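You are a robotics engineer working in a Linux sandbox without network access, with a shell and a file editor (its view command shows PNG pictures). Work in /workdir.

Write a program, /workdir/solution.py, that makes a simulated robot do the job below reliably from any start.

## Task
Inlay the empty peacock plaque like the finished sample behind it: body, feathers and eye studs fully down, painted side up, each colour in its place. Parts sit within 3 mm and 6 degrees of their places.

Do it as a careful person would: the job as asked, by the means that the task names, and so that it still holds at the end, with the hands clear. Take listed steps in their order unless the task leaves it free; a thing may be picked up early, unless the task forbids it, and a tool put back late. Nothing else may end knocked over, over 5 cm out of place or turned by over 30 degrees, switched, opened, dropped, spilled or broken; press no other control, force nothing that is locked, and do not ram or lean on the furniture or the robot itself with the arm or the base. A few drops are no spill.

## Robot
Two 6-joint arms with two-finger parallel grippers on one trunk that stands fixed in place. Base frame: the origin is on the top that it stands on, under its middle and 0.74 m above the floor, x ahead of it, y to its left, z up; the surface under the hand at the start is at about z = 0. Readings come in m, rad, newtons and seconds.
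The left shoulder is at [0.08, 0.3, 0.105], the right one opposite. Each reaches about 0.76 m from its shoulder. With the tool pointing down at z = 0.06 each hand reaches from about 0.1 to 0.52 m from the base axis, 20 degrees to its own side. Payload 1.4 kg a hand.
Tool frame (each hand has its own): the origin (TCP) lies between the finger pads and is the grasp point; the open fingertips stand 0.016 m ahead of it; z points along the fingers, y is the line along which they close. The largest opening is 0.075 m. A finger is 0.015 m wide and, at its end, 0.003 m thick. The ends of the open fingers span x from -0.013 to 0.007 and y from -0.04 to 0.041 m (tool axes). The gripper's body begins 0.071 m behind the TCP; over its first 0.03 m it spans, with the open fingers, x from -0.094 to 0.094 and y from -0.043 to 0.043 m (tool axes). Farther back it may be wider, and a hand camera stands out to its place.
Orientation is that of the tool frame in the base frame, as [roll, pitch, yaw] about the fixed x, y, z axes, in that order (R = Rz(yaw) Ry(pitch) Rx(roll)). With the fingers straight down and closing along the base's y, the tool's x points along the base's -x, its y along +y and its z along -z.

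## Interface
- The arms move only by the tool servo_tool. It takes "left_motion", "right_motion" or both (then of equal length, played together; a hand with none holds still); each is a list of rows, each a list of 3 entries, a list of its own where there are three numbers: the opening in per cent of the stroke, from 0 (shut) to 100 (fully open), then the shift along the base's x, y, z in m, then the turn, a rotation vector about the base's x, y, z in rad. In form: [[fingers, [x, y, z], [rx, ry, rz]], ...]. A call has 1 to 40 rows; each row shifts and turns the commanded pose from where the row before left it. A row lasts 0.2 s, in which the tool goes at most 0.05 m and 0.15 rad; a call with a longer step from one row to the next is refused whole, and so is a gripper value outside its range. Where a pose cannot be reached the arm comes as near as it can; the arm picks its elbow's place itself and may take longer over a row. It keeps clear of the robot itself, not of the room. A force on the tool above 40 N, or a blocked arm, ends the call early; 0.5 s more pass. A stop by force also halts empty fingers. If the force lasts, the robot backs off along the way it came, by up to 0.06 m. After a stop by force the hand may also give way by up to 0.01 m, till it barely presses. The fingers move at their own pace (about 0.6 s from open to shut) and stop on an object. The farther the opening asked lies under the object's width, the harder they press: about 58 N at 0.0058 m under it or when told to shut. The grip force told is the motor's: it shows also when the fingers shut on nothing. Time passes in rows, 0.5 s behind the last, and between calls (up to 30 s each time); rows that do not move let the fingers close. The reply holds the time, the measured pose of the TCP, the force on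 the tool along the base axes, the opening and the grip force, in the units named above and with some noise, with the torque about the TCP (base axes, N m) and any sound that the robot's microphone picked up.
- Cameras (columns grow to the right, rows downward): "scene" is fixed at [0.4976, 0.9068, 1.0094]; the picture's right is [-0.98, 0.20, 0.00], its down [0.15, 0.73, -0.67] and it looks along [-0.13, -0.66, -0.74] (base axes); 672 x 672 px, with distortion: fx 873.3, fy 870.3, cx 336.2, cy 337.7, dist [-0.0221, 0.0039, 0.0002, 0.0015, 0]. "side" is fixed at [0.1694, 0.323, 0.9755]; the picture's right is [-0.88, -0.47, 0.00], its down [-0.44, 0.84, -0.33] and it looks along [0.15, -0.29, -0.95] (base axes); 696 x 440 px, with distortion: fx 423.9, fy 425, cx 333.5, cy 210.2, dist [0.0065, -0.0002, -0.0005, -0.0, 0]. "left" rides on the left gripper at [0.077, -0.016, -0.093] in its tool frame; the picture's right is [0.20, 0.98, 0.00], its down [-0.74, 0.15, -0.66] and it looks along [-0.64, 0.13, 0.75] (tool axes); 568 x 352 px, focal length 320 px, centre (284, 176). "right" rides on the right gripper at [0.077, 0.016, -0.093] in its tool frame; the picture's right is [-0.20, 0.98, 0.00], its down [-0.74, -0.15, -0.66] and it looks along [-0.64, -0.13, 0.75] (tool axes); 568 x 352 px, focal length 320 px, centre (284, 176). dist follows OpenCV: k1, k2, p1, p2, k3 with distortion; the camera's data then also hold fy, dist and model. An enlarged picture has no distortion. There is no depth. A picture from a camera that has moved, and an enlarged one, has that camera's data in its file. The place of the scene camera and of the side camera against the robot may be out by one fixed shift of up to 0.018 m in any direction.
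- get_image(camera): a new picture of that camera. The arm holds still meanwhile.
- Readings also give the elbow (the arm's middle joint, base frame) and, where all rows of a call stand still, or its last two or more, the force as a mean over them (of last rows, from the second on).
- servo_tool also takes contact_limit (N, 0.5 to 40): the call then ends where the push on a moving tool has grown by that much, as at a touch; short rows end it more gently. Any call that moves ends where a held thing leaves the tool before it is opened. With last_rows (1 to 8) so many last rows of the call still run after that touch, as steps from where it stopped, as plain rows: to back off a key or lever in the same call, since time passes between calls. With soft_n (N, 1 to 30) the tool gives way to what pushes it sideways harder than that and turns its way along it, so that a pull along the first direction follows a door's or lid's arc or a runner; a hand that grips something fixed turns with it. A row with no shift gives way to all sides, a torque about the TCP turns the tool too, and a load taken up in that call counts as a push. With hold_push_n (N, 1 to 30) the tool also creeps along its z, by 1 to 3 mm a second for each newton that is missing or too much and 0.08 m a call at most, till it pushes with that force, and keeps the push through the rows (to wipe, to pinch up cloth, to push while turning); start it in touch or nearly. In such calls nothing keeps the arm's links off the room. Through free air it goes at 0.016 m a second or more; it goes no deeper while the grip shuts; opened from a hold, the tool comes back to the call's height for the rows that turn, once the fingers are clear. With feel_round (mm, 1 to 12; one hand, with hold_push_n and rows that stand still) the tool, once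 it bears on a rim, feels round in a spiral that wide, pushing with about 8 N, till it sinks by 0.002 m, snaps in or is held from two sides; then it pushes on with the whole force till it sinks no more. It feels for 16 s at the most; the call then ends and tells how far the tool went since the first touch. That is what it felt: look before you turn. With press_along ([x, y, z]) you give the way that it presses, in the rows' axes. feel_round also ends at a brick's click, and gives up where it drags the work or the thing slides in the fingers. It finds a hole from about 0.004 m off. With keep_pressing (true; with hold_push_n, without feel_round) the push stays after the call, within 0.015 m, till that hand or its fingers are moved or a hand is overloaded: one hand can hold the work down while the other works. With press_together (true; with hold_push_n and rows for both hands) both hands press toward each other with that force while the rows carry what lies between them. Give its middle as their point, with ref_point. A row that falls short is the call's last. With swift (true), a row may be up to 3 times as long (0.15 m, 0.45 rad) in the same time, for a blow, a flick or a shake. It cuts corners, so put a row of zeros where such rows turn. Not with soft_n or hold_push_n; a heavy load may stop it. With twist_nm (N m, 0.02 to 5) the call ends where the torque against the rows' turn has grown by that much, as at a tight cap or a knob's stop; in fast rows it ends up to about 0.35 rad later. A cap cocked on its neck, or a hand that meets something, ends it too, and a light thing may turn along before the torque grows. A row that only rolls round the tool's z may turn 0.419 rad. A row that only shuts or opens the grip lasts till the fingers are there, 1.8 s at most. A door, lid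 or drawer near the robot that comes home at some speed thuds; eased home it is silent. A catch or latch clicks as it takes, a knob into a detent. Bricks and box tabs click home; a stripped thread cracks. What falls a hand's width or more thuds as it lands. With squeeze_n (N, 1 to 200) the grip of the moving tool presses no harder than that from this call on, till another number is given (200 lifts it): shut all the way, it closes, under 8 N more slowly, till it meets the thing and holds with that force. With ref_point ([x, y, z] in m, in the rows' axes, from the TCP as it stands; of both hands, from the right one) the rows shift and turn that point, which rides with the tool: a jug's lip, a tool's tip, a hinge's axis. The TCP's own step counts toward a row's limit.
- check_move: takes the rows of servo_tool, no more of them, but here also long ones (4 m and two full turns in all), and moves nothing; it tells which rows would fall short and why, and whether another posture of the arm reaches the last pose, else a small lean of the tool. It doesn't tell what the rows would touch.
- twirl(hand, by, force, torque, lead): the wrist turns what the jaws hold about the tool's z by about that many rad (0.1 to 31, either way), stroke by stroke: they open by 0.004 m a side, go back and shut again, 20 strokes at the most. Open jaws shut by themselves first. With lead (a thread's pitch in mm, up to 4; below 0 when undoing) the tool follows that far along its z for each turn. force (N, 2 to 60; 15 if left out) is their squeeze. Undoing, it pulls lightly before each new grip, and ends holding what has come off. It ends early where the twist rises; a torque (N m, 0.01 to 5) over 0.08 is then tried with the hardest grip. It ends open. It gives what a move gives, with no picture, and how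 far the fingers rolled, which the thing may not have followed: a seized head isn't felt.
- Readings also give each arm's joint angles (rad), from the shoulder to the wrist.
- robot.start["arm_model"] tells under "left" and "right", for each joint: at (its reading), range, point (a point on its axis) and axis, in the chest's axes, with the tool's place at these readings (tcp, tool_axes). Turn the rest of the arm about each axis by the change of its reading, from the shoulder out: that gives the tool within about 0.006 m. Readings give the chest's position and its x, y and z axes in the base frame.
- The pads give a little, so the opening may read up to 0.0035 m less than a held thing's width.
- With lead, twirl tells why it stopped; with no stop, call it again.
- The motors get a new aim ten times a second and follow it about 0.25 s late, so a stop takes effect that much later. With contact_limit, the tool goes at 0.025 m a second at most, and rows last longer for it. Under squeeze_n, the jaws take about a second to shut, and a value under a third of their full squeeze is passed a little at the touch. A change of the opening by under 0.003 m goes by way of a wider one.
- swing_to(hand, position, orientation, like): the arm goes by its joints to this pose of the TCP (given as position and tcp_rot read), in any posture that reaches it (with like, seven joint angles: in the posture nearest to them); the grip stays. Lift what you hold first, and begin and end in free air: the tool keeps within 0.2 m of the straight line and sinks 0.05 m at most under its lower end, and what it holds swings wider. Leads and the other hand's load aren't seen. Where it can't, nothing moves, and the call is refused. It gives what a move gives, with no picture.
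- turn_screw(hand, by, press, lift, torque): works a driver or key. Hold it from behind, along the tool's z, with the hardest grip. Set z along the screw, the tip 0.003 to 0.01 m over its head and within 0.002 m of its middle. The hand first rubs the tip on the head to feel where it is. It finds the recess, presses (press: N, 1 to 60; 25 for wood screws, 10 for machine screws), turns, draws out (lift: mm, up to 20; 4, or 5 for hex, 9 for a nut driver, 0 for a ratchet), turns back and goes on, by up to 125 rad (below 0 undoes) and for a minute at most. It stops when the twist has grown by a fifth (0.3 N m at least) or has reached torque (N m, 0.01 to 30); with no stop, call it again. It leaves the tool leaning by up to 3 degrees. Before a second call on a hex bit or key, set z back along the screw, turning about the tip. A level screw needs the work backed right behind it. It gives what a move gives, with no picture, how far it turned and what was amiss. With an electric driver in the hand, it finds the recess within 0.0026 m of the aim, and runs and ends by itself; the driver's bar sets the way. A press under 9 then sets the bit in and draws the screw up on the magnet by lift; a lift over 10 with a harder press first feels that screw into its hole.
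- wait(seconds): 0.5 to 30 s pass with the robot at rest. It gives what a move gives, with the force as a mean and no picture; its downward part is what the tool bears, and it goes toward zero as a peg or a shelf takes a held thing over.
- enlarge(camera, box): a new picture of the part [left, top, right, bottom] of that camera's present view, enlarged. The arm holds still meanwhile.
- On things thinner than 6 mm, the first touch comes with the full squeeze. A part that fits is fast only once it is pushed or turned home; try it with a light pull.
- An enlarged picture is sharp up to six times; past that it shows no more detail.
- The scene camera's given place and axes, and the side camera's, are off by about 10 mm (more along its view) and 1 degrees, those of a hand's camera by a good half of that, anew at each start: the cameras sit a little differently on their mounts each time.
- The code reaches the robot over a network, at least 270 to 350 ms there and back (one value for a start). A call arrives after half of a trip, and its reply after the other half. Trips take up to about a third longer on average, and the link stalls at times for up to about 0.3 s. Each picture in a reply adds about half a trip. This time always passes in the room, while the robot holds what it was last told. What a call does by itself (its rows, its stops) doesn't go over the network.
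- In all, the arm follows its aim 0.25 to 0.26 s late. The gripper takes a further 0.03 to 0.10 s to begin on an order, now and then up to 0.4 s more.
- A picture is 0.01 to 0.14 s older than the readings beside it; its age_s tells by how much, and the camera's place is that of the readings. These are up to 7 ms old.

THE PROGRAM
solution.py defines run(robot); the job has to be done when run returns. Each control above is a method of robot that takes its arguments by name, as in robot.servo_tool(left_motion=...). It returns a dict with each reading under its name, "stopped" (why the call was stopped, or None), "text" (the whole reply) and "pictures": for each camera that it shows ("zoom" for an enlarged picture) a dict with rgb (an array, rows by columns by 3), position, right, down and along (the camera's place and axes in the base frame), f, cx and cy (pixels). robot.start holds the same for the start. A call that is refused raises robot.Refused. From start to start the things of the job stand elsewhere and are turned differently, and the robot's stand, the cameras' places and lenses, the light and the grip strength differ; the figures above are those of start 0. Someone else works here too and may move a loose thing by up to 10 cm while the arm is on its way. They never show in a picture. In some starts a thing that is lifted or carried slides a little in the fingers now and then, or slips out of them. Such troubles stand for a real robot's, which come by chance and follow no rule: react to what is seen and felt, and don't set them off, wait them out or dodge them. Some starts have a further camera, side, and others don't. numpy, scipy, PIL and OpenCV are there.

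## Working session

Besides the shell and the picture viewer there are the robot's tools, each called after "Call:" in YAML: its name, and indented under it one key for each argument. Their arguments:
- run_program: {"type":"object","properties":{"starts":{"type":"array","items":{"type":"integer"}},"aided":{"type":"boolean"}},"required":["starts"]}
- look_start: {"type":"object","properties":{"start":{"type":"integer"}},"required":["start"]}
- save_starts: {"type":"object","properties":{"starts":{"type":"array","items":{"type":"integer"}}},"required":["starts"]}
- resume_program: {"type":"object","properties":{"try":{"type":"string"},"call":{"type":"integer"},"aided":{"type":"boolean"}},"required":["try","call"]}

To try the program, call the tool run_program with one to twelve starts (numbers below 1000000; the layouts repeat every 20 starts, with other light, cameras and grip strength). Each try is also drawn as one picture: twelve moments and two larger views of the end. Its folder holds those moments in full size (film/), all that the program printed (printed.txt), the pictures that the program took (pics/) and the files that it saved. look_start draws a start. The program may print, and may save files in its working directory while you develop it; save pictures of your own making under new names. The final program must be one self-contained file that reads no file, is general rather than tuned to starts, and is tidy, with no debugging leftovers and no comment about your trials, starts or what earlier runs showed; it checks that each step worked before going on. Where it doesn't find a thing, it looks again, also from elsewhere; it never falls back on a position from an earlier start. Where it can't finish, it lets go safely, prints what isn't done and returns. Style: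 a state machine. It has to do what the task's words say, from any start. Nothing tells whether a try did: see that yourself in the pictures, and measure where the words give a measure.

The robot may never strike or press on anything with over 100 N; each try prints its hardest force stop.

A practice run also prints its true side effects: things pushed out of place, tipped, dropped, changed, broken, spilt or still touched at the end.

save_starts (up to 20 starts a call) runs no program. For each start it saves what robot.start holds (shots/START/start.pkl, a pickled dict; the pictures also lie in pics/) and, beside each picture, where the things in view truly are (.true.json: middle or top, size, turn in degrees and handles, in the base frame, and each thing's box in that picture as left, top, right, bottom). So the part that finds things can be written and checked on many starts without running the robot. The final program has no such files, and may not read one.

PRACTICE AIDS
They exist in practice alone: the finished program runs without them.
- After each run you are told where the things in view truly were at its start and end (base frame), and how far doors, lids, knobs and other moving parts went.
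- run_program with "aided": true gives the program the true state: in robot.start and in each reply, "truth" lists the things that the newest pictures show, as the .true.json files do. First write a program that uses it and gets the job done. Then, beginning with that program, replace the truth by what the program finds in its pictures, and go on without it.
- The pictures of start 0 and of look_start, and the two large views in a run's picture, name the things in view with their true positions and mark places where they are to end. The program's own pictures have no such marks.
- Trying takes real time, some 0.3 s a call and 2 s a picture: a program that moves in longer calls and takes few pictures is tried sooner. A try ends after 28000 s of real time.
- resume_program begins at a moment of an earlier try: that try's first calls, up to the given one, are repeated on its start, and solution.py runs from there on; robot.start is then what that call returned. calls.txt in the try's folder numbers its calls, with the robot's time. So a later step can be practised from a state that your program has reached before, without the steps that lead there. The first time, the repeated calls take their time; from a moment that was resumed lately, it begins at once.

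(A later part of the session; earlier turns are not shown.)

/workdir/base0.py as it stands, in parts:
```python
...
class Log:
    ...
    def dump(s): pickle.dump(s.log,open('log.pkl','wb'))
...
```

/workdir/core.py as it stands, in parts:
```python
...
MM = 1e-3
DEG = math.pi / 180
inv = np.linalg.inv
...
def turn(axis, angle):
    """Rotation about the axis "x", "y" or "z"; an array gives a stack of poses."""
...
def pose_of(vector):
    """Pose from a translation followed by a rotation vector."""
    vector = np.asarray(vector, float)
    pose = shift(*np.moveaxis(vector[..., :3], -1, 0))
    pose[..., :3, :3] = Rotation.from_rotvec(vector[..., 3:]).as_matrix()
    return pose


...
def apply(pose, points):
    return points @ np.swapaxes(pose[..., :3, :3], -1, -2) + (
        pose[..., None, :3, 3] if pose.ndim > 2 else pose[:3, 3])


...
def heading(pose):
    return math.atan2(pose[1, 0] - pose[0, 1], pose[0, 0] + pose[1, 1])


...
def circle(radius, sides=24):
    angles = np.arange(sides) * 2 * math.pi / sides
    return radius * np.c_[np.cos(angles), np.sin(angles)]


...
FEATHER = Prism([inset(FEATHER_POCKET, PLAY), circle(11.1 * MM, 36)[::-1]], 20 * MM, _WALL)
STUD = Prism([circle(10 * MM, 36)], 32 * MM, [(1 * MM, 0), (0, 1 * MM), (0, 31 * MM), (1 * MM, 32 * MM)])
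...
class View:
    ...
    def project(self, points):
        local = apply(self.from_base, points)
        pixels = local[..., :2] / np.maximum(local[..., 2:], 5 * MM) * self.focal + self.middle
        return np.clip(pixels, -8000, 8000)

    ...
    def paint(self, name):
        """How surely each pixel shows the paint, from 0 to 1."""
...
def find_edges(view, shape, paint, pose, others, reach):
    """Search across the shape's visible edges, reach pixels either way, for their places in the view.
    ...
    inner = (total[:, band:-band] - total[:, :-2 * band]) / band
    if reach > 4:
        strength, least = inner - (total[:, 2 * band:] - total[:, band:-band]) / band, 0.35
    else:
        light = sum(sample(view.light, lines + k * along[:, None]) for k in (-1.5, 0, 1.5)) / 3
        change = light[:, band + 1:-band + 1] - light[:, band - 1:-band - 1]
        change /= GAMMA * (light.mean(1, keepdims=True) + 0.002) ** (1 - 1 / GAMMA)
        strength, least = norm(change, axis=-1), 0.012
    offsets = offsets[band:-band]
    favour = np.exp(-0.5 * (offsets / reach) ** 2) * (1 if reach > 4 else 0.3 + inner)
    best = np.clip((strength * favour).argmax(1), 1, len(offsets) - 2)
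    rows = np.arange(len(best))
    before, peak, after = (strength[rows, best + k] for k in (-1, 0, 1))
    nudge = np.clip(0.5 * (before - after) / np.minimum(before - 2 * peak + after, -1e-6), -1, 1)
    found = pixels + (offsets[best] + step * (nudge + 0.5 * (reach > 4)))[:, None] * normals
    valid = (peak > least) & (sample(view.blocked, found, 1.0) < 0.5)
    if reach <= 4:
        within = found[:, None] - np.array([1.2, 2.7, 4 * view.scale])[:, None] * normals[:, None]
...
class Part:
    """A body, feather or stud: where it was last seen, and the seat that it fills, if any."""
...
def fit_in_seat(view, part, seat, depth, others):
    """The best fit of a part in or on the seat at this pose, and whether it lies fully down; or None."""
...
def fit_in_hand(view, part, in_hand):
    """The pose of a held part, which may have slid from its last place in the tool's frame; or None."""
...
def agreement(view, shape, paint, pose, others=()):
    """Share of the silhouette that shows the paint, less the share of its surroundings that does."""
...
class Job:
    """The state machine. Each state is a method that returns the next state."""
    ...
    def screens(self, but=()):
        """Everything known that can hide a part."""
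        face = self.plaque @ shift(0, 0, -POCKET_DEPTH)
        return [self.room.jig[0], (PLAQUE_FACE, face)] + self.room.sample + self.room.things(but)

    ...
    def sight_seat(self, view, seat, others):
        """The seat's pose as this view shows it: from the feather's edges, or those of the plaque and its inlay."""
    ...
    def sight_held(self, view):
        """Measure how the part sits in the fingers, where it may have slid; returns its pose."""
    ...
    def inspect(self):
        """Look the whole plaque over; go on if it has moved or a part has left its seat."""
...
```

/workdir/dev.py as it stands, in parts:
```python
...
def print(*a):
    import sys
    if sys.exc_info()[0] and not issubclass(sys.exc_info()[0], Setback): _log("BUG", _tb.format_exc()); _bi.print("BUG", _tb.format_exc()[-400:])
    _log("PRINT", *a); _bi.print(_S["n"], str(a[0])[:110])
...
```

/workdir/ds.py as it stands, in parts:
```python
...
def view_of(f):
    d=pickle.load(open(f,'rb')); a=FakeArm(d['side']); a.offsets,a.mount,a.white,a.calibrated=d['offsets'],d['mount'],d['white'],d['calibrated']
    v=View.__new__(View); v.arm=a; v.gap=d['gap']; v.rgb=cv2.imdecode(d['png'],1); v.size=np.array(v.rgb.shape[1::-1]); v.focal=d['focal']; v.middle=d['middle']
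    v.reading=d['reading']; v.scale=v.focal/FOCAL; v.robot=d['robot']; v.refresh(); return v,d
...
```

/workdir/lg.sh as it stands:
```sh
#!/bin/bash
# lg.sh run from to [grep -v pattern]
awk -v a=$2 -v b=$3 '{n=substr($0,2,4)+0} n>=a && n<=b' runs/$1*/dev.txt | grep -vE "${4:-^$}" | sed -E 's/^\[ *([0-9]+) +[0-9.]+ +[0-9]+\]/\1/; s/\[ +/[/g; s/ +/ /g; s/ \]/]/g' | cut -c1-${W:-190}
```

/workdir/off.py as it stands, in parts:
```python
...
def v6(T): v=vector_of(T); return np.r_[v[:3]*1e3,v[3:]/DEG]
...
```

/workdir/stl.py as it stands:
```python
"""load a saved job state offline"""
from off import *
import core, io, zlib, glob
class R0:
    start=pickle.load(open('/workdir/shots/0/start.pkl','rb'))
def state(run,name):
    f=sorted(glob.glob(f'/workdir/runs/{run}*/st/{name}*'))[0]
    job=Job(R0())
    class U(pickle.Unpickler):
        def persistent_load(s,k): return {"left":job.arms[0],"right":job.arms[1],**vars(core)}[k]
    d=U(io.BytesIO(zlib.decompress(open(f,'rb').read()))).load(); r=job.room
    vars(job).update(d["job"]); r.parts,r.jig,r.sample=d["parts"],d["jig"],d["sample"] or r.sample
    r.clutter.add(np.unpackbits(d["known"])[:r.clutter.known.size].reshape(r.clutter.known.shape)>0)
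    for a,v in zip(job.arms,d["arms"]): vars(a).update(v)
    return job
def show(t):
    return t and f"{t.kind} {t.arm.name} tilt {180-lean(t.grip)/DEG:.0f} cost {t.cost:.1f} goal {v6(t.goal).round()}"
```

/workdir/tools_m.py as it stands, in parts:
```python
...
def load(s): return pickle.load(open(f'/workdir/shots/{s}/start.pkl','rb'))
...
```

```bash
cd /workdir && cat > t40.py <<'E'
from ds import *
D=pickle.load(open('ds.pkl','rb'))
for o in D:
    if o['shape']=='stud': continue
    rel=v6(inv(o['target'])@o['tool']@o['in_hand'])
    e=rel-o['err']*o['down']
    if not o['down'] or abs(e[0])>1.8 or abs(e[2])>2 or o['inserts']>1:
        cam=apply(inv(o['in_hand']),np.array([.077,0,-.093]))
        print(o['run'][5:],o['n'],o['paint'],o['down'],'rel',rel.round(1),'chk',o['err'],'cam',(cam*1e3).round(),o['inserts'])
E
python3 t40.py
cat > t41.py <<'E'
from ds import *
ims=[]
for n in (222,229,251,263,269):
    v,d=view_of(f'runs/032_start334/ov/{n:04d}.pkl')
    box=(slice(0,215),slice(190,340))
    g=np.uint8(255*np.clip(v.rgb/255*1.6,0,1)**0.6)
    ims.append(np.vstack([cv2.resize(g[box],None,fx=2.2,fy=2.2,interpolation=cv2.INTER_CUBIC),cv2.resize(np.uint8(np.dstack([v.paint('teal')]*3)*255)[box],None,fx=2.2,fy=2.2)]))
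cv2.imwrite('viz/g334c.png',np.hstack(ims)[...,::-1])
E
python3 t41.py
```

```text
018_start137 69 blue True rel [ 0.2 -0.2  3.1 -0.1  0.1  0.1] chk [ 0.1 -0.5 -0.4 -0.1  0.2  0.2] cam [-89.   1. 103.] 1
018_start137 92 purple True rel [ 0.5 -0.4  2.1  0.2  0.1 -0.2] chk [-0.1  0.3 -0.5 -0.  -0.3 -0.2] cam [ 77.  -0. 114.] 1
018_start137 117 teal True rel [-0.9 -0.   2.2 -0.2 -0.1 -0. ] chk [-0.   0.7 -0.3 -0.4  0.6 -0.1] cam [-93.  -1. 104.] 1
018_start137 140 green False rel [ 0.2 -0.   0.7 -0.2  0.2 -0.3] chk [ -3.5  -1.4   3.5 -10.    5.3   3. ] cam [-79.   4. 120.] 1
018_start137 179 green True rel [ 0.2  0.3  0.9 -0.3  0.2 -0.3] chk [ 0.7  2.1 -2.5 -1.   2.6 -0.5] cam [-81.   5. 120.] 1
018_start137 248 teal True rel [ 0.8  0.1  2.7 -0.5 -0.2  0.1] chk [-0.6 -0.1 -0.4 -0.2  1.   0.1] cam [-77.  -5. 113.] 1
018_start142 73 blue True rel [-0.6  0.7  3.8  0.   0.1  0. ] chk [-0.8  0.2  0.1 -0.3  0.2 -0.3] cam [-101.    1.   91.] 1
018_start142 264 teal True rel [ 2.3 -1.3  2.4 -0.4 -0.5  0.1] chk [-0.2 -0.1 -0.1 -0.2  1.  -0. ] cam [-102.   -1.   92.] 1
018_start142 290 green False rel [ 0.3  1.5  2.8 -0.4  0.5  0.6] chk [-2.7 -0.7  3.6 -8.6  5.8  1.4] cam [-77.   2. 122.] 1
018_start142 331 green True rel [-0.8  0.4  3.6 -0.2  0.2  0.3] chk [ 0.9  0.3  0.6  0.6 -0.8 -0.1] cam [ 92.   0. 103.] 1
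018_start142 356 purple True rel [-0.3  2.2  3.5 -0.6  0.2  0.5] chk [-0.1  0.6 -0.7 -0.   0.7 -0.1] cam [-76.   3. 119.] 1
018_start145 67 blue True rel [ 0.2 -0.1  3.4  0.3 -0.6  0.3] chk [-1.3 -0.3  0.9  0.4  0.5 -0.2] cam [-102.    2.   90.] 1
018_start145 290 green True rel [ 0.2  1.   2.8 -0.4 -0.4 -0.1] chk [-0.2  0.3 -0.2 -0.3  1.1 -0.9] cam [-79.  -3. 114.] 1
018_start154 77 blue True rel [-0.7  0.   3.6 -0.2  0.1 -0.3] chk [-0.3  0.6  0.4 -0.1  0.6 -0.1] cam [-78.  -1. 114.] 1
018_start154 99 purple True rel [ 1.7  0.   3.   0.1 -0.5 -0.2] chk [-0.7  0.7 -0.6  0.5 -0.2  0.2] cam [ 76.   0. 113.] 1
018_start154 122 teal True rel [ 0.8 -0.2  2.3  0.1 -0.6  0.2] chk [ 0.1  0.4 -0.5  0.7  1.4 -0.4] cam [-110.    3.   81.] 1
018_start154 162 green True rel [-0.1 -0.5  2.  -0.6  0.1 -0.1] chk [ 0.2  0.6 -0.3  0.5 -0.7  0.2] cam [ 78.   1. 114.] 1
018_start154 194 purple True rel [ 0.  -0.6  2.3 -0.9 -0.   0.1] chk [-0.   0.3 -0.6  0.5 -0.2 -0.2] cam [ 78.  -1. 114.] 1
020_start157 77 blue True rel [ 2.1 -0.5 -0.9 -0.1 -0.  -0.2] chk [-0.1  0.6  0.6  1.4  0.8 -0. ] cam [-90.   1. 108.] 1
020_start162 72 blue True rel [ 1.7 -0.9 -0.1  0.5 -0.3 -0.6] chk [-0.5 -0.   0.5  0.6  0.6 -0.6] cam [-99.   0.  96.] 1
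025_start214 242 green True rel [ 0.3 -0.3 -0.8 -0.4 -0.4 -0.1] chk [-1.5 -0.9  0.6 -0.3  1.2 -1. ] cam [-102.   -2.   95.] 1
025_start228 149 green False rel [-1.8 -0.3  3.3 -0.7  0.8 -0.4] chk [ -3.3  -1.9   3.8 -11.4   5.4   1.2] cam [-64.   0. 136.] 1
025_start228 262 teal True rel [-1.7  1.  -1.   0.2  0.5  0.1] chk [ 0.9  0.7 -2.5  2.7  0.  -0.8] cam [-78.  -4. 119.] 1
025_start238 140 teal True rel [0.3 1.4 0.3 0.1 0.2 0.2] chk [-0.6  0.4  0.3  0.8  1.  -0.5] cam [-110.    3.   83.] 2
028_start302 151 green True rel [-1.9  0.6  0.6  0.2  0.5  0.2] chk [-0.   0.  -0.4 -0.5  0.6  0.5] cam [-79.  -8. 116.] 1
028_start303 302 green True rel [ 0.7  0.5 -0.4 -0.  -0.2  0.3] chk [-1.1 -0.2  0.8 -2.3  0.8  0.2] cam [-92.   1. 107.] 1
028_start304 231 teal True rel [-1.9 -1.2 -1.  -0.5  0.4  0.3] chk [ 0.9  0.6 -2.   2.   0.4  0.7] cam [-80.  -2. 120.] 1
029_start310 141 purple True rel [-2.2  1.2 -0.3 -0.5 -0.1 -0. ] chk [-0.1  0.6 -0.1  1.1 -0.3  0. ] cam [ 77.   2. 118.] 1
029_start312 168 purple True rel [ 0.   0.1 -0.7 -0.3  0.3 -0.1] chk [-0.8 -1.   1.7 -2.3  1.1  0.1] cam [-76.   2. 120.] 1
029_start313 194 purple True rel [ 2.   0.1 -0.5 -0.1 -0.   0.5] chk [ 0.1  0.4 -0.5  0.4  0.5  0.3] cam [-79.  -1. 119.] 1
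029_start313 267 green True rel [ 1.  -1.5  0.4  0.1 -0.3  0.1] chk [-1.3 -0.9  1.3 -1.   1.3 -0.6] cam [-92.  -2. 110.] 1
029_start315 160 green True rel [-0.4 -0.2 -0.5 -0.1  0.3  0.2] chk [-1.3 -1.   2.4 -3.2  1.9 -0. ] cam [-60.   2. 133.] 1
029_start316 187 purple True rel [ 1.9 -0.2 -0.6 -0.7  0.1  0. ] chk [-0.5 -0.5  1.1 -1.4  1.1 -0.6] cam [-79.  -0. 120.] 1
029_start317 265 green True rel [-3.2 -1.4 -0.2  0.1  0.3  0.2] chk [-0.9 -1.  -0.  -0.1  0.6 -0. ] cam [-90.  -2. 108.] 1
032_start334 134 teal True rel [-0.2  0.4 -0.6 -0.3 -0.4  0.5] chk [-0.3  0.5  0.1  0.2  1.1  0.1] cam [-112.   -0.   80.] 2
032_start334 229 teal False rel [ 0.5  0.1  2.6 -0.7 -0.3  0.2] chk [ -4.2  -1.3   4.1 -10.    5.7   1. ] cam [-91.   0. 114.] 1
032_start334 269 teal True rel [ 2.4  0.3 -0.4 -0.4 -0.6 -0.2] chk [-0.2 -0.6  0.4 -1.1  0.9  0.9] cam [-91.   2. 111.] 1
```

View /workdir/viz/g334c.png

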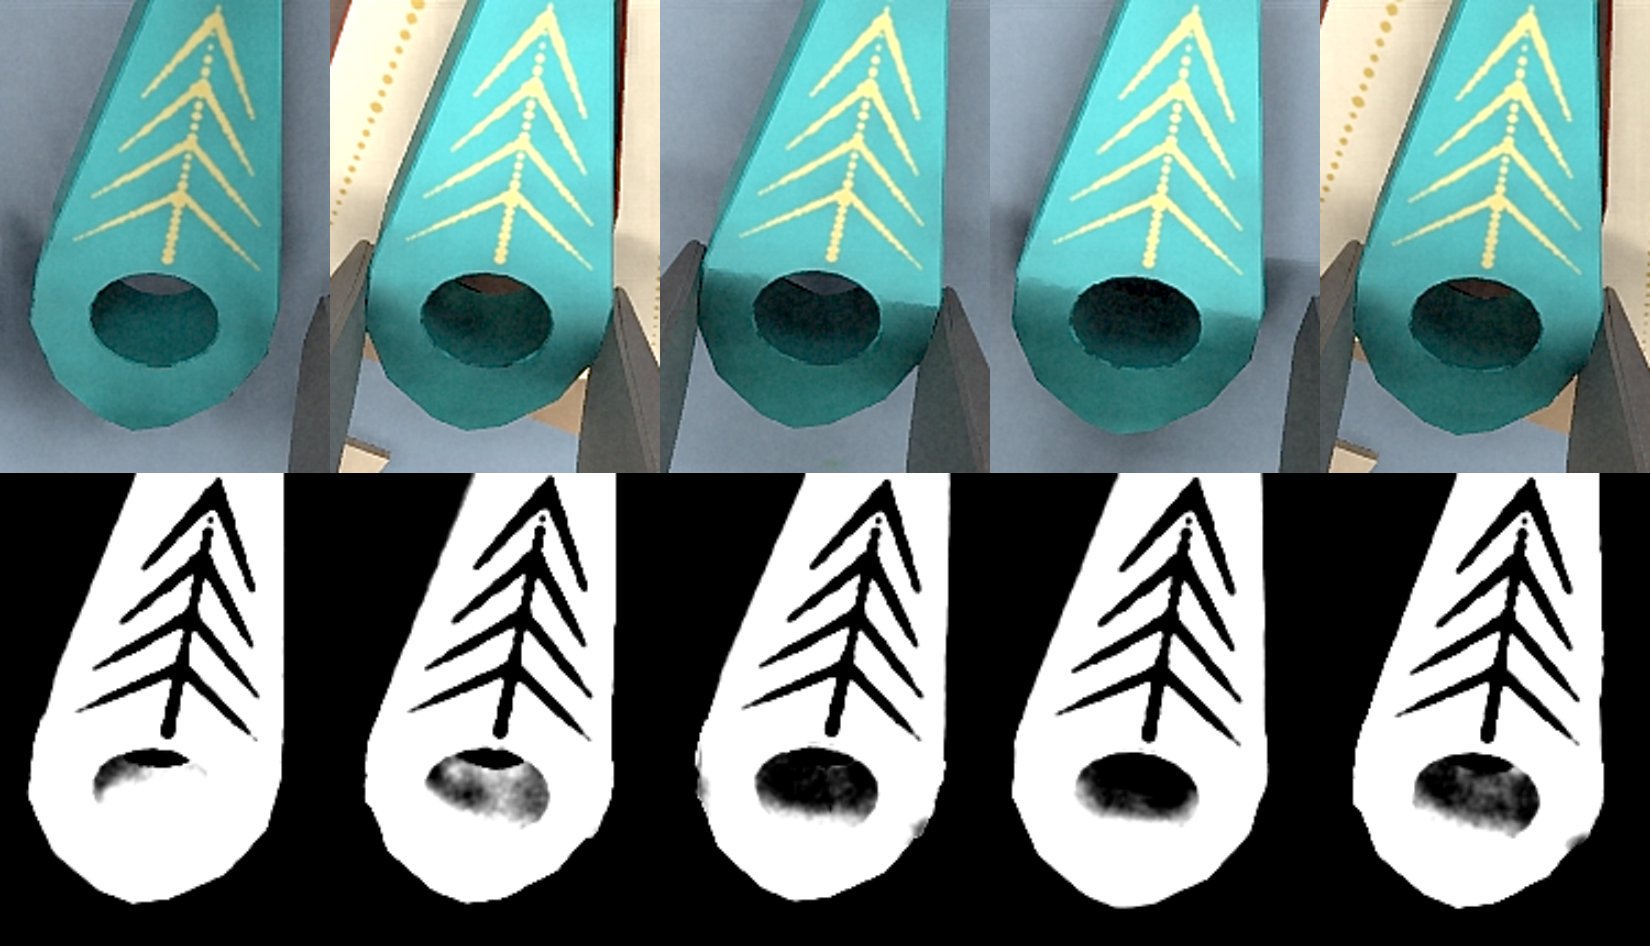

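```bash
cd /workdir && cat > t42.py <<'E'
from ds import *
def show(v,paint,pose,box,up=5):
    g=np.uint8(255*np.clip(v.rgb/255*1.6,0,1)**0.6)
    im=cv2.resize(g,None,fx=up,fy=up,interpolation=cv2.INTER_CUBIC)
    pts,found,nrm,val=find_edges(v,FEATHER,paint,pose,(),2.5)
    px=v.project(apply(pose,pts))
    for p,f,n,ok,q in zip(px,found,nrm,val,pts):
        a=tuple(np.int32((p+.5)*up)); b=tuple(np.int32((f+.5)*up))
        cv2.circle(im,a,2,(255,0,255) if q[2]>.015 else (255,128,0),-1)
        if ok: cv2.line(im,a,b,(255,255,255) if abs((f-p)@n)<1.3 else (255,0,0),1)
    return im[box[1]*up:box[3]*up,box[0]*up:box[2]*up]
v,d=view_of('runs/032_start334/ov/0251.pkl')
P=lambda a: pose_of(np.r_[np.array(a[:3])*MM,np.array(a[3:])*DEG])
A=P([390.4,307,8,1.8,-2.5,-1.2]); B=P([387.3,305.7,10.5,-1.5,-.6,0])
cv2.imwrite('viz/g334d.png',np.hstack([show(v,'teal',p,(190,0,340,205)) for p in (A,B)])[...,::-1])
print(v6(inv(v.tool)@A),v6(inv(v.tool)@B),v6(d['in_hand']))
for p in (A,B): print(agreement(v,FEATHER,'teal',p))
E
python3 t42.py
```

```text
[  -1.9     1.05   31.78    2.25 -174.33    2.57] [   0.82   -0.24   28.87    0.07 -172.44   -2.29] [   2.49    0.     29.91    0.14 -172.27    0.39]
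0.4549891470203863
0.7775497269681766
```

View /workdir/viz/g334d.png

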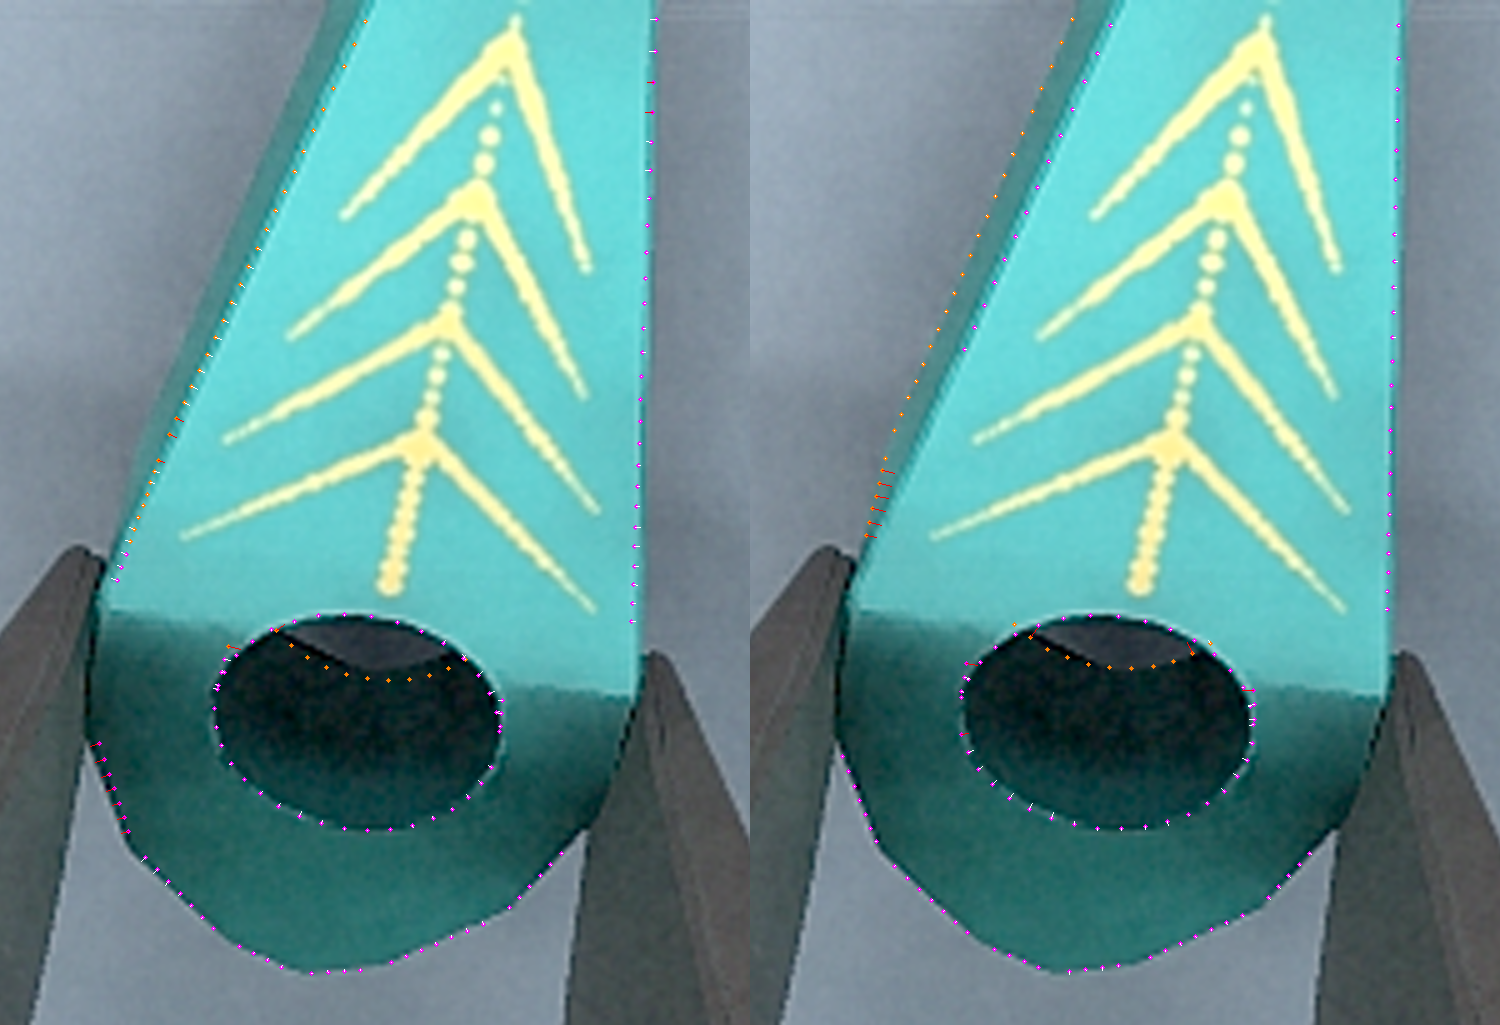

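```bash
cd /workdir
cat > ev.py <<'E'
"""ev.py name favour-expression : implied in-hand and check errors over the logged insertions"""
import os; os.environ['OMP_NUM_THREADS']=os.environ['OPENBLAS_NUM_THREADS']='1'
import sys,inspect
from ds import *
from stl import R0
cv2.setNumThreads(1)
name=sys.argv[1]
if len(sys.argv)>2:
    s=inspect.getsource(core.find_edges)
    s=s.replace("(1 if reach > 4 else 0.3 + inner)","(1 if reach > 4 else "+sys.argv[2]+")").replace("    offsets = offsets[band:-band]\n","    offsets = offsets[band:-band]; outer=(total[:, 2 * band:] - total[:, band:-band]) / band; O=outline[:,None]\n")
    exec(s,vars(core))
job=Job(R0())
def restore(f):
    class U(pickle.Unpickler):
        def persistent_load(s,k): return {"left":job.arms[0],"right":job.arms[1],**vars(core)}[k]
    d=U(io.BytesIO(zlib.decompress(open(f,'rb').read()))).load(); r=job.room
    vars(job).update(d["job"]); r.parts,r.jig,r.sample=d["parts"],d["jig"],d["sample"] or r.sample
    for a,v in zip(job.arms,d["arms"]): vars(a).update(v)
out=[]
for i,o in enumerate(pickle.load(open('ds.pkl','rb'))):
    if o['shape']=='stud' and i%3: continue
    r=o['run']; st=sorted(os.listdir(r+'/st'))
    al=[s for s in st if s.endswith('_ALIGN.bin') and int(s[:4])<=o['n']][-1]
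    ck=[s for s in st if s.endswith('_CHECK.bin') and int(s[:4])>=o['n']][0]
    res=dict(o,rel=None,chk=None)
    try:
        restore(r+'/st/'+al); v,d=view_of(f"{r}/ov/{o['n']:04d}.pkl"); job.in_hand=d['in_hand']
        held=job.sight_held(v); T=job.sight_seat(v,job.seat,[(job.part.shape,held)])
        if job.part.shape is STUD: T=T@turn('z',heading(inv(T)@held))
        res['rel']=v6(inv(T)@o['tool']@job.in_hand); res['agree']=agreement(v,job.part.shape,job.part.paint,held)
        restore(r+'/st/'+ck); v,d=view_of(f"{r}/ov/{int(ck[:4])+1:04d}.pkl"); part,seat=job.part,job.seat
        T=job.sight_seat(v,seat,[(part.shape,part.pose)])
        if part.shape is STUD: T=T@turn('z',heading(inv(T)@part.pose))
        f=fit_in_seat(v,part,T,seat.depth,job.screens([part]))
        if f: res['chk']=v6(inv(T)@f[0].pose); res['isdown']=f[1]; res['sup']=f[0].support
    except Setback as e: print(r,o['n'],e)
    out.append(res)
pickle.dump(out,open(f'ev_{name}.pkl','wb'))
E
cat > evs.py <<'E'
import pickle,sys,numpy as np
np.set_printoptions(precision=2,suppress=True,linewidth=200)
for name in sys.argv[1:]:
    D=pickle.load(open(f'ev_{name}.pkl','rb')); print('==',name,'lost',sum(o['chk'] is None for o in D),'verdict changed',sum(o['chk'] is not None and o['isdown']!=o['down'] for o in D))
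    for s in ('body','feather','stud'):
        G=[o for o in D if o['shape']==s and o['down'] and o['chk'] is not None]; N=[o for o in G if o['run'][5:8]!='018']
        R=np.array([o['rel'] for o in N]); C=np.array([o['chk'] for o in G]); E=R-np.array([o['chk'] for o in N])
        print(f"{s:8s}rel mean",R.mean(0)[:3],'sd',R.std(0)[:3],'rel-chk sd',E.std(0)[:2],'| chk mean',C.mean(0)[2:5],'sd',C.std(0),'big',(np.abs(C[:,2])>1.5).sum(),f"agree {np.mean([o['agree'] for o in G]):.3f} min {min(o['agree'] for o in G):.2f} sup {np.mean([o['sup'] for o in G]):.3f}")
    for o in D:
        if not o['down'] or (o['run'][5:]=='032_start334' and o['n']==269): print('   ',o['run'][5:],o['n'],o['rel'].round(1),o['chk'] is not None and o['chk'].round(1),round(o['agree'],2))
E
(time python3 ev.py base) 2>&1 | tail -8 & (time python3 ev.py a "(0.3+inner)*np.where(O,1.1-outer,1)") 2>&1 | tail -8; wait; python3 evs.py base a
```

```text
real	4m6.678s
user	4m3.638s
sys	0m0.414s

real	4m9.888s
user	4m5.858s
sys	0m0.359s
== base lost 0 verdict changed 1
body    rel mean [-0.2   0.02 -0.27] sd [0.9  0.74 0.41] rel-chk sd [0.86 0.71] | chk mean [0.12 0.37 0.44] sd [0.42 0.4  0.41 0.7  0.3  0.33] big 0 agree 0.913 min 0.86 sup 0.877
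feather rel mean [-0.14 -0.17 -0.28] sd [0.79 0.83 0.53] rel-chk sd [0.89 0.83] | chk mean [ 0.09 -0.14  0.45] sd [0.71 0.51 0.72 1.09 0.89 0.4 ] big 11 agree 0.829 min 0.59 sup 0.923
stud    rel mean [-0.11  0.13  1.65] sd [0.88 0.9  1.2 ] rel-chk sd [0.97 0.97] | chk mean [-0.32  0.02  0.13] sd [0.53 0.44 0.89 0.91 0.97 0.09] big 4 agree 0.850 min 0.73 sup 0.914
    018_start137 140 [-4.1 -2.9  5.7 -7.7  3.1  1.6] [ -3.9  -1.5   4.  -10.2   5.7   3. ] 0.83
    018_start142 290 [-2.3 -0.1  6.  -4.   2.8  1.9] [-2.5 -0.7  3.4 -8.6  5.6  1.4] 0.88
    025_start228 149 [-1.8 -0.3  3.3 -0.7  0.8 -0.4] [ -3.3  -1.9   3.8 -11.4   5.4   1.2] 0.64
    032_start334 229 [ 0.5  0.1  2.6 -0.7 -0.3  0.2] [ -4.2  -1.3   4.1 -10.    5.7   1. ] 0.68
    032_start334 269 [ 2.4  0.3 -0.4 -0.4 -0.6 -0.2] [-0.2 -0.6  0.4 -1.1  0.9  0.9] 0.66
== a lost 0 verdict changed 1
body    rel mean [-0.28  0.05 -0.18] sd [0.9  0.75 0.41] rel-chk sd [0.89 0.76] | chk mean [0.34 0.52 0.53] sd [0.5  0.38 0.49 0.71 0.54 0.36] big 0 agree 0.913 min 0.86 sup 0.878
feather rel mean [-0.18 -0.19 -0.22] sd [0.78 0.84 0.57] rel-chk sd [0.88 0.85] | chk mean [ 0.29 -0.33  0.46] sd [0.76 0.45 0.62 1.14 1.   0.41] big 7 agree 0.831 min 0.72 sup 0.916
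stud    rel mean [-0.16  0.17  1.71] sd [0.88 0.92 1.13] rel-chk sd [0.94 0.91] | chk mean [-0.05 -0.04  0.04] sd [0.54 0.35 0.44 0.62 0.93 0.09] big 1 agree 0.849 min 0.74 sup 0.967
    018_start137 140 [-4.1 -3.   5.7 -7.7  3.   1.6] [ -3.9  -1.5   4.1 -10.2   5.8   3.1] 0.84
    018_start142 290 [-2.3 -0.1  6.  -3.9  2.8  1.9] [-2.7 -0.7  3.7 -8.6  5.8  1.4] 0.88
    025_start228 149 [-3.7 -2.1  5.9 -5.9  3.1  1. ] [ -3.4  -1.9   3.9 -11.4   5.8   1.2] 0.85
    032_start334 229 [-2.8 -1.1  5.5 -3.4  1.7  1.3] [ -4.2  -1.3   4.1 -10.1   5.7   1. ] 0.81
    032_start334 269 [-0.5 -0.3  2.  -1.8  1.1  0.6] [-0.4 -0.3  0.7 -0.4  1.1  0.4] 0.79
```

```bash
cd /workdir && cat > t43.py <<'E'
from ds import *
import inspect
s=inspect.getsource(core.find_edges)
s=s.replace("(1 if reach > 4 else 0.3 + inner)","(1 if reach > 4 else (0.3+inner)*np.where(O,1.1-outer,1))").replace("    offsets = offsets[band:-band]\n","    offsets = offsets[band:-band]; outer=(total[:, 2 * band:] - total[:, band:-band]) / band; O=outline[:,None]\n")
exec(s,vars(core))
def show(v,paint,pose,up=3):
    g=np.uint8(255*np.clip(v.rgb/255*1.4,0,1)**0.6)
    im=cv2.resize(g,None,fx=up,fy=up,interpolation=cv2.INTER_CUBIC)
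    pts,found,nrm,val=core.find_edges(v,FEATHER,paint,pose,(),2.5)
    px=v.project(apply(pose,pts))
    for p,f,n,ok,q in zip(px,found,nrm,val,pts):
        a=tuple(np.int32((p+.5)*up)); b=tuple(np.int32((f+.5)*up))
        cv2.circle(im,a,1,(255,0,255) if q[2]>.015 else (255,128,0),-1)
    x=int(px[:,0].mean())
    return im[:260*up,(x-70)*up:(x+70)*up]
ims=[]
for r,n in (('018_start137',140),('018_start142',290),('025_start228',149),('032_start334',229)):
    v,d=view_of(f'runs/{r}/ov/{n:04d}.pkl'); p=Part(d['paint'],np.eye(4))
    pose=fit_in_hand(v,p,d['in_hand']); H=inv(v.tool)@pose
    print(r,v.arm.side,'gap',v.gap,'moved',v6(inv(d['in_hand'])@H),'tool y in part',inv(H)[:3,1],'prior',inv(d['in_hand'])[:3,1])
    ims.append(show(v,d['paint'],pose))
cv2.imwrite('viz/g334e.png',np.hstack(ims)[...,::-1])
E
python3 t43.py; W=200 ./lg.sh 025_start228 136 160 "rated"; W=200 ./lg.sh 018_start137 126 142
```

```text
018_start137 1 gap 0.0403 moved [-2.86 -0.67  2.77 -3.64  1.11  0.03] tool y in part [0.   1.   0.06] prior [ 0.    1.   -0.01]
018_start142 1 gap 0.0401 moved [-3.11 -1.28  3.49 -2.55  2.7   1.52] tool y in part [-0.    1.    0.02] prior [-0.03  1.   -0.02]
025_start228 1 gap 0.0402 moved [-0.21 -0.74  0.37 -2.42  0.16  0.18] tool y in part [-0.05  1.    0.04] prior [-0.05  1.   -0.01]
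032_start334 1 gap 0.0403 moved [-2.21 -0.45  1.42 -2.39  0.8   1.22] tool y in part [0.01 1.   0.03] prior [-0.01  1.   -0.01]
136 servo l 4 g0 [-0.4 -0.1 40.7] [0.4 -3. -0.] -> [567.3 357.6 85.3] F [1.2 1.3 -0.2] gap 40.2 
137 servo l 24 g0 [-229.2 -174.5 25.4] [6.8 0.1 -29.9] -> [337.8 182.9 118.8] F [-3. 2.4 -2.1] gap 40.2 
138 servo l 12 g0 [0.7 0.2 -48.2] [0.5 0.6 0.1] -> [337.7 182.7 70.1] F [-0.7 0.6 -0.1] gap 40.2 
138 STATE ALIGN 
139 look l x1.0 q [-8. 4. 25. -33. -11. 87.]
139 fit sight_held green [327.4 199.6 38.5 -0.1 0. 78.6] moved [1.5 0.5 1.7 -0.5 0.5 -2.8] s0.79 n122
139 fit sight_seat cream [307. 86. 28.2 0. 0.5 1.4] moved [-3.7 -0.1 0.2 0. 0.5 -0.1] s1.00 n114
140 servo l 10 g0 [-1.9 -1.9 -4.1] [-0. 0.5 2.7] -> [334.9 180.7 64.] F [-0.5 0.5 -1.] gap 40.2 rel [-0.3 1.1 12. 0.2 0.1 0.1] tips 11.3 
141 servo l 8 g0 [0.7 0.1 1.6] [0. -0.2 -0.1] -> [335.4 181.1 66.2] F [-1.2 0.2 -0.7] gap 40.2 rel [0.2 0.5 14.1 -0.1 0.1 -0.] tips 11.3 
142 look l x1.0 q [-9. 4. 27. -34. -11. 90.]
142 fit sight_held green [323.8 199.7 32.5 4. 0.7 80.1] moved [1.6 1.3 -2. 2.9 -1.9 -1.1] s0.87 n139
142 fit sight_seat cream [307.2 86.3 28.4 -0. 0.5 1.4] moved [-3.4 0.2 0.4 0. 0.5 -0.1] s1.00 n133
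143 servo l 11 g0 [0.1 -0.2 3.1] [-2.4 -2.4 1.1] -> [335.8 180.3 69.8] F [-1.9 0.5 -0.4] gap 40.2 rel [-0.6 -0.2 14.5 0.2 0.1 -0.1] tips 12.5 
144 look l x1.0 q [-8. 1. 30. -37. -13. 90.]
144 fit sight_held green [326.2 195.8 37. -3.8 1.3 82.2] moved [-1.4 -1. 2. -2.5 3.1 1.] s0.84 n129
144 fit sight_seat cream [307.9 86.7 28.2 -0. 0.4 1.5] moved [-2.8 0.6 0.2 -0. 0.4 0.] s1.00 n123
145 servo l 11 g0 [0.4 0.3 -3.6] [3.5 1.7 -0.7] -> [334.8 181.5 65.] F [-0.3 -0.1 -1.5] gap 40.2 rel [0.6 1.8 12.8 0.1 0. 0.3] tips 11.3 
146 servo l 8 g0 [1.1 -0.7 1.] [-0. -0.1 -0.2] -> [337. 180.4 66.7] F [-0.3 0.4 0.5] gap 40.2 rel [-0. -0.8 14.5 -0.2 -0. -0.1] tips 11.3 
147 servo l 8 g0 [-0.5 0.1 -0.3] [-0. 0.1 0.1] -> [337.6 180.4 66.1] F [-1.7 -0.1 -0.6] gap 40.2 rel [-0. -1.4 13.9 -0.2 0.1 -0.1] tips 11.3 
148 servo l 8 g0 [-0.8 0.1 0.1] [0.1 0.1 0.] -> [335.5 180.3 66.4] F [-0.7 -0.2 -0.6] gap 40.2 rel [-0.4 0.8 14.2 0.1 -0.1 0.1] tips 11.3 
149 look l x1.0 q [-10. 3. 27. -34. -10. 91.]
149 fit sight_held green [324.2 200.2 32.1 4.2 0.6 80.3] moved [1.8 1.2 -2. 2.7 -2.1 -1.2] s0.86 n138
149 fit sight_seat cream [307.2 86. 28.2 -0. 0.5 1.4] moved [-3.5 -0.1 0.2 -0. 0.5 -0.1] s1.00 n131
150 servo l 11 g0 [-0.1 -0.8 2.8] [-2.6 -2.4 0.8] -> [336.1 179.9 69.1] F [-0.2 -1.3 0.4] gap 40.2 rel [0.4 -0.4 13.9 0.1 0. -0.2] tips 12.5 
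151 servo l 8 g0 [-0.5 -0.3 0.1] [-0. -0. 0.2] -> [335.8 179.3 69.5] F [-1.3 -0.2 -0.6] gap 40.2 rel [-0.2 -0.3 14.2 -0.1 -0. 0.2] tips 12.5 
151 STATE INSERT 
152 servo l 5 g0 [-0.3 0.2 -6.3] [0. 0.1 -0.2] -> [336.9 179.7 65.6] F [-0.6 -0.5 1.] gap 40.2 rel [0.4 -1.5 10.3 -0.3 -0. 0.1] tips 12.5 
153 servo l 8 g0 [-1.4 -0.2 -8.4] [0. 0.3 -0.1] -> [335.1 179.6 59.4] F [-0.3 -0.3 2.4] gap 40.2 rel [-0.1 0.4 4.2 -0.2 0.2 -0.2] tips 12.5 
154 servo l 16 g0 [-2.3 2.2 -4.6] [0.5 0.5 -0.1] -> [335.1 178.3 58.7] F [-2.7 0.9 3.1] gap 40.2 rel [-1.8 -0.3 3.3 -0.7 0.8 -0.4] tips 12.5 
154 STATE RELEASE 
155 servo l 3 g0 [2.6 -2.9 7.5] [-1.2 -1.2 -0.3] -> [335.2 177.9 59.4] F [-0.5 0.7 0.7] gap 40.2 
156 servo l 3 g64 [0. 0. 0.] [0. 0. 0.] -> [335.3 178. 59.4] F [0.5 0.1 -0.1] gap 48.0 {'squeeze_n': 30.0} 
157 servo l 6 g64 [-0.5 0.1 55.1] [0. -0. -0.] -> [333.7 178.4 110.] F [0. 0.1 -0.4] gap 48.0 
157 STATE CHECK 
158 look l x1.0 q [-8. -2. 23. -29. -13. 90.]
158 fit sight_seat cream [308.5 85.4 28.4 0. 0.6 1.4] moved [-2.2 -0.7 0.4 0. 0.6 -0.1] s0.90 n150
158 seated feather [-3.3 -1.9 3.8 -11.4 5.4 1.2] False s0.93 n192
158 PRINT the green part is not down in the seat of feather 1
158 STATE CHOOSE missing {} known 14
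158 STATE APPROACH None green at [326.8 193.8 24. -12.9 -3.1 82.2] stage left tilt 10 cost 6.7 goal [392.5 350. 0. 0. 0. 180.]
159 servo l 25 g75 [-14.1 -6.7 -3.3] [37.8 -29.1 -176.] -> [318.8 172.4 108.7] F [0.4 0.4 -0.5] gap 56.2 
160 look l x1.0 q [-38. -2. 22. -30. 7. -62.]
160 fit sight_loose green [330.5 192.8 23.6 -16.6 -5.2 81.5] moved [-0.4 -3.7 -1.2 -3.8 0.9 -0.6] s0.89 n182
160 STATE GRIP 
126 servo l 3 g64 [0. 0. 0.] [0. 0. 0.] -> [390.7 -4.4 48.3] F [0.2 -0.1 -0.2] gap 48.1 {'squeeze_n': 30.0} 
127 servo l 6 g64 [-0.1 0.1 55.] [-0. -0. -0.] -> [390.1 -4.1 104.8] F [-0.9 1.7 -1.9] gap 48.1 
127 STATE CHECK 
128 look l x1.0 q [-43. 45. -44. -10. -0. -8.]
128 fit sight_seat cream [315.2 80.6 30.2 -0.4 0.2 -0.] moved [-0.6 0.8 2.2 -0.4 0.2 -0.1] s0.95 n277
128 seated feather [-0. 0.7 -0.3 -0.4 0.6 -0.1] True s0.87 n133
128 STATE CHOOSE missing {} known 13
128 STATE APPROACH feather 1 green at [162.4 -83.7 0.1 0.5 -0.1 -92.7] seat left tilt 0 cost 0.1 goal [335.3 191.3 20. 0. 0. 80.1]
129 servo l 7 g75 [-229.5 -80.9 -24.4] [8.4 3.3 -44.] -> [159.5 -86.5 77.9] F [1.1 -0.1 -0.1] gap 56.3 
130 look l x1.0 q [-78. 40. -28. -11. 0. -18.]
130 det green [163.3 -85.2 2.7 -0.1 -0.8 -93.1] q108 
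130 det orange [480.4 -254.6 -0.5 -0. -0. 0.] q39 
130 det yellow [229.3 -256.2 0.6 0.1 0.2 -0.] q51 
130 fit approach green [163.3 -85. 3.1 -0. -1.3 -93.1] moved [-0.2 0. 0.5 0.4 -0.3 -0.] s0.80 n136
130 STATE GRIP 
131 servo l 9 g75 [2.2 0.7 -29.4] [-1.3 -0.5 -0.3] -> [163.6 -85. 47.9] F [0.3 -1.9 0.5] gap 56.3 
132 servo l 8 g75 [-1.5 -0.6 0.5] [-0.1 0. -0.2] -> [161.7 -84.8 50.5] F [-0.2 -0.2 0.2] gap 56.3 
133 servo l 5 g75 [0.1 -1. -22.] [-0.1 0. 0.] -> [162.4 -87.4 31.2] F [0.6 -0.3 0.6] gap 56.3 
134 servo l 8 g75 [-0.6 1.6 -2.7] [0.5 0.3 -0.1] -> [160.9 -84.2 25.3] F [0.8 0.8 -1.1] gap 56.3 
135 servo l 3 g0 [0. 0. 0.] [0. 0. 0.] -> [161.3 -84.1 25.4] F [-0.1 -0.2 0.4] gap 40.3 {'squeeze_n': 30.0} 
136 servo l 4 g0 [-0. 0. 20.] [-0. 0. 0.] -> [161.4 -83.6 41.7] F [-0.4 1.7 -0.7] gap 40.3 
136 STATE CARRY 
137 servo l 3 g0 [-0. 0.1 34.9] [-0. 0. 0.] -> [161.8 -84. 76.2] F [0.3 1.1 -1.] gap 40.3 
138 servo l 32 g0 [171.9 268. 1.1] [-0.6 1. 173.3] -> [333.5 183.7 79.7] F [3.9 -0.4 0.9] gap 40.3 
139 servo l 9 g0 [0.2 0.3 -19.4] [-0.6 -0. 0.2] -> [332.6 183.7 60.5] F [-0.9 -0.4 -0.5] gap 40.3 
139 STATE ALIGN 
140 look l x1.0 q [-14. 6. 24. -30. -0. 91.]
140 fit sight_held green [331.8 193.6 34.8 3. -0.9 77.9] moved [2.7 1.6 -2.6 1.3 -2.6 -2.6] s0.48 n106
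140 fit sight_held green [333.1 195.7 47.7 19. -20.7 76.7] moved [-2.1 0.7 7.5 0.2 2.5 -2.6] s0.57 n106
140 fit sight_held green [331.6 194.5 33.9 3.5 -1.6 78.1] moved [-3.1 2. -4.5 1. 11. -2.6] s0.48 n108
140 fit sight_held green [330.7 192.8 35.5 4.6 1.5 78.6] moved [1.7 2.5 -1.8 3.8 -1.8 -1.9] s0.64 n116
140 fit sight_held green [330.5 192.5 35.7 4.5 2.3 78.8] moved [7.2 2.7 0.4 4.4 -15.5 -1.] s0.63 n115
140 fit sight_held green [328.8 189. 28.7 -11.4 16.3 80.2] moved [12.4 3.7 -4. 1.1 -10.5 1.] s0.42 n86
140 fit sight_held green [335.2 205.7 35.3 19.8 -26.3 76.3] moved [3.9 0.3 -3. -2.5 -1.9 -1.7] s0.43 n81
140 fit sight_held green [331.7 194.8 33.6 3.4 -2.2 78.1] moved [-1.4 2. 0.9 0.6 10.6 -2.6] s0.50 n112
140 fit sight_held green [331.1 193.5 34.8 4.3 0.2 78.4] moved [2.5 2.3 3.5 2.9 -2.6 -2.] s0.56 n107
140 fit sight_held green [329.8 191.6 29.5 -8.4 10.5 80.3] moved [6.3 3.3 -0. -0. -2.1 0.2] s0.37 n79
140 fit sight_held green [328.9 189.2 28.1 -11.5 16. 80.1] moved [10. 3.7 0.9 0.8 -10.7 0.8] s0.41 n84
140 fit sight_seat cream [313.6 80.8 28. -0.1 0.6 0.2] moved [-2.3 1. 0. -0.1 0.6 0.1] s0.99 n154
141 servo l 11 g0 [-0.2 0.3 -1.4] [-2.5 -3.2 1.6] -> [332.4 184.5 59.1] F [-1.8 0.4 -0.4] gap 40.3 rel [0.5 0.1 14. -0.1 -0. -0.1] tips 7.3 
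141 STATE INSERT 
142 servo l 5 g0 [-0. -0.5 -6.] [0. 0.1 0.1] -> [333.7 184.6 55.2] F [1.8 -1.3 1.7] gap 40.3 rel [0.8 -1.3 10.1 -0.5 0. 0.] tips 7.3 
```

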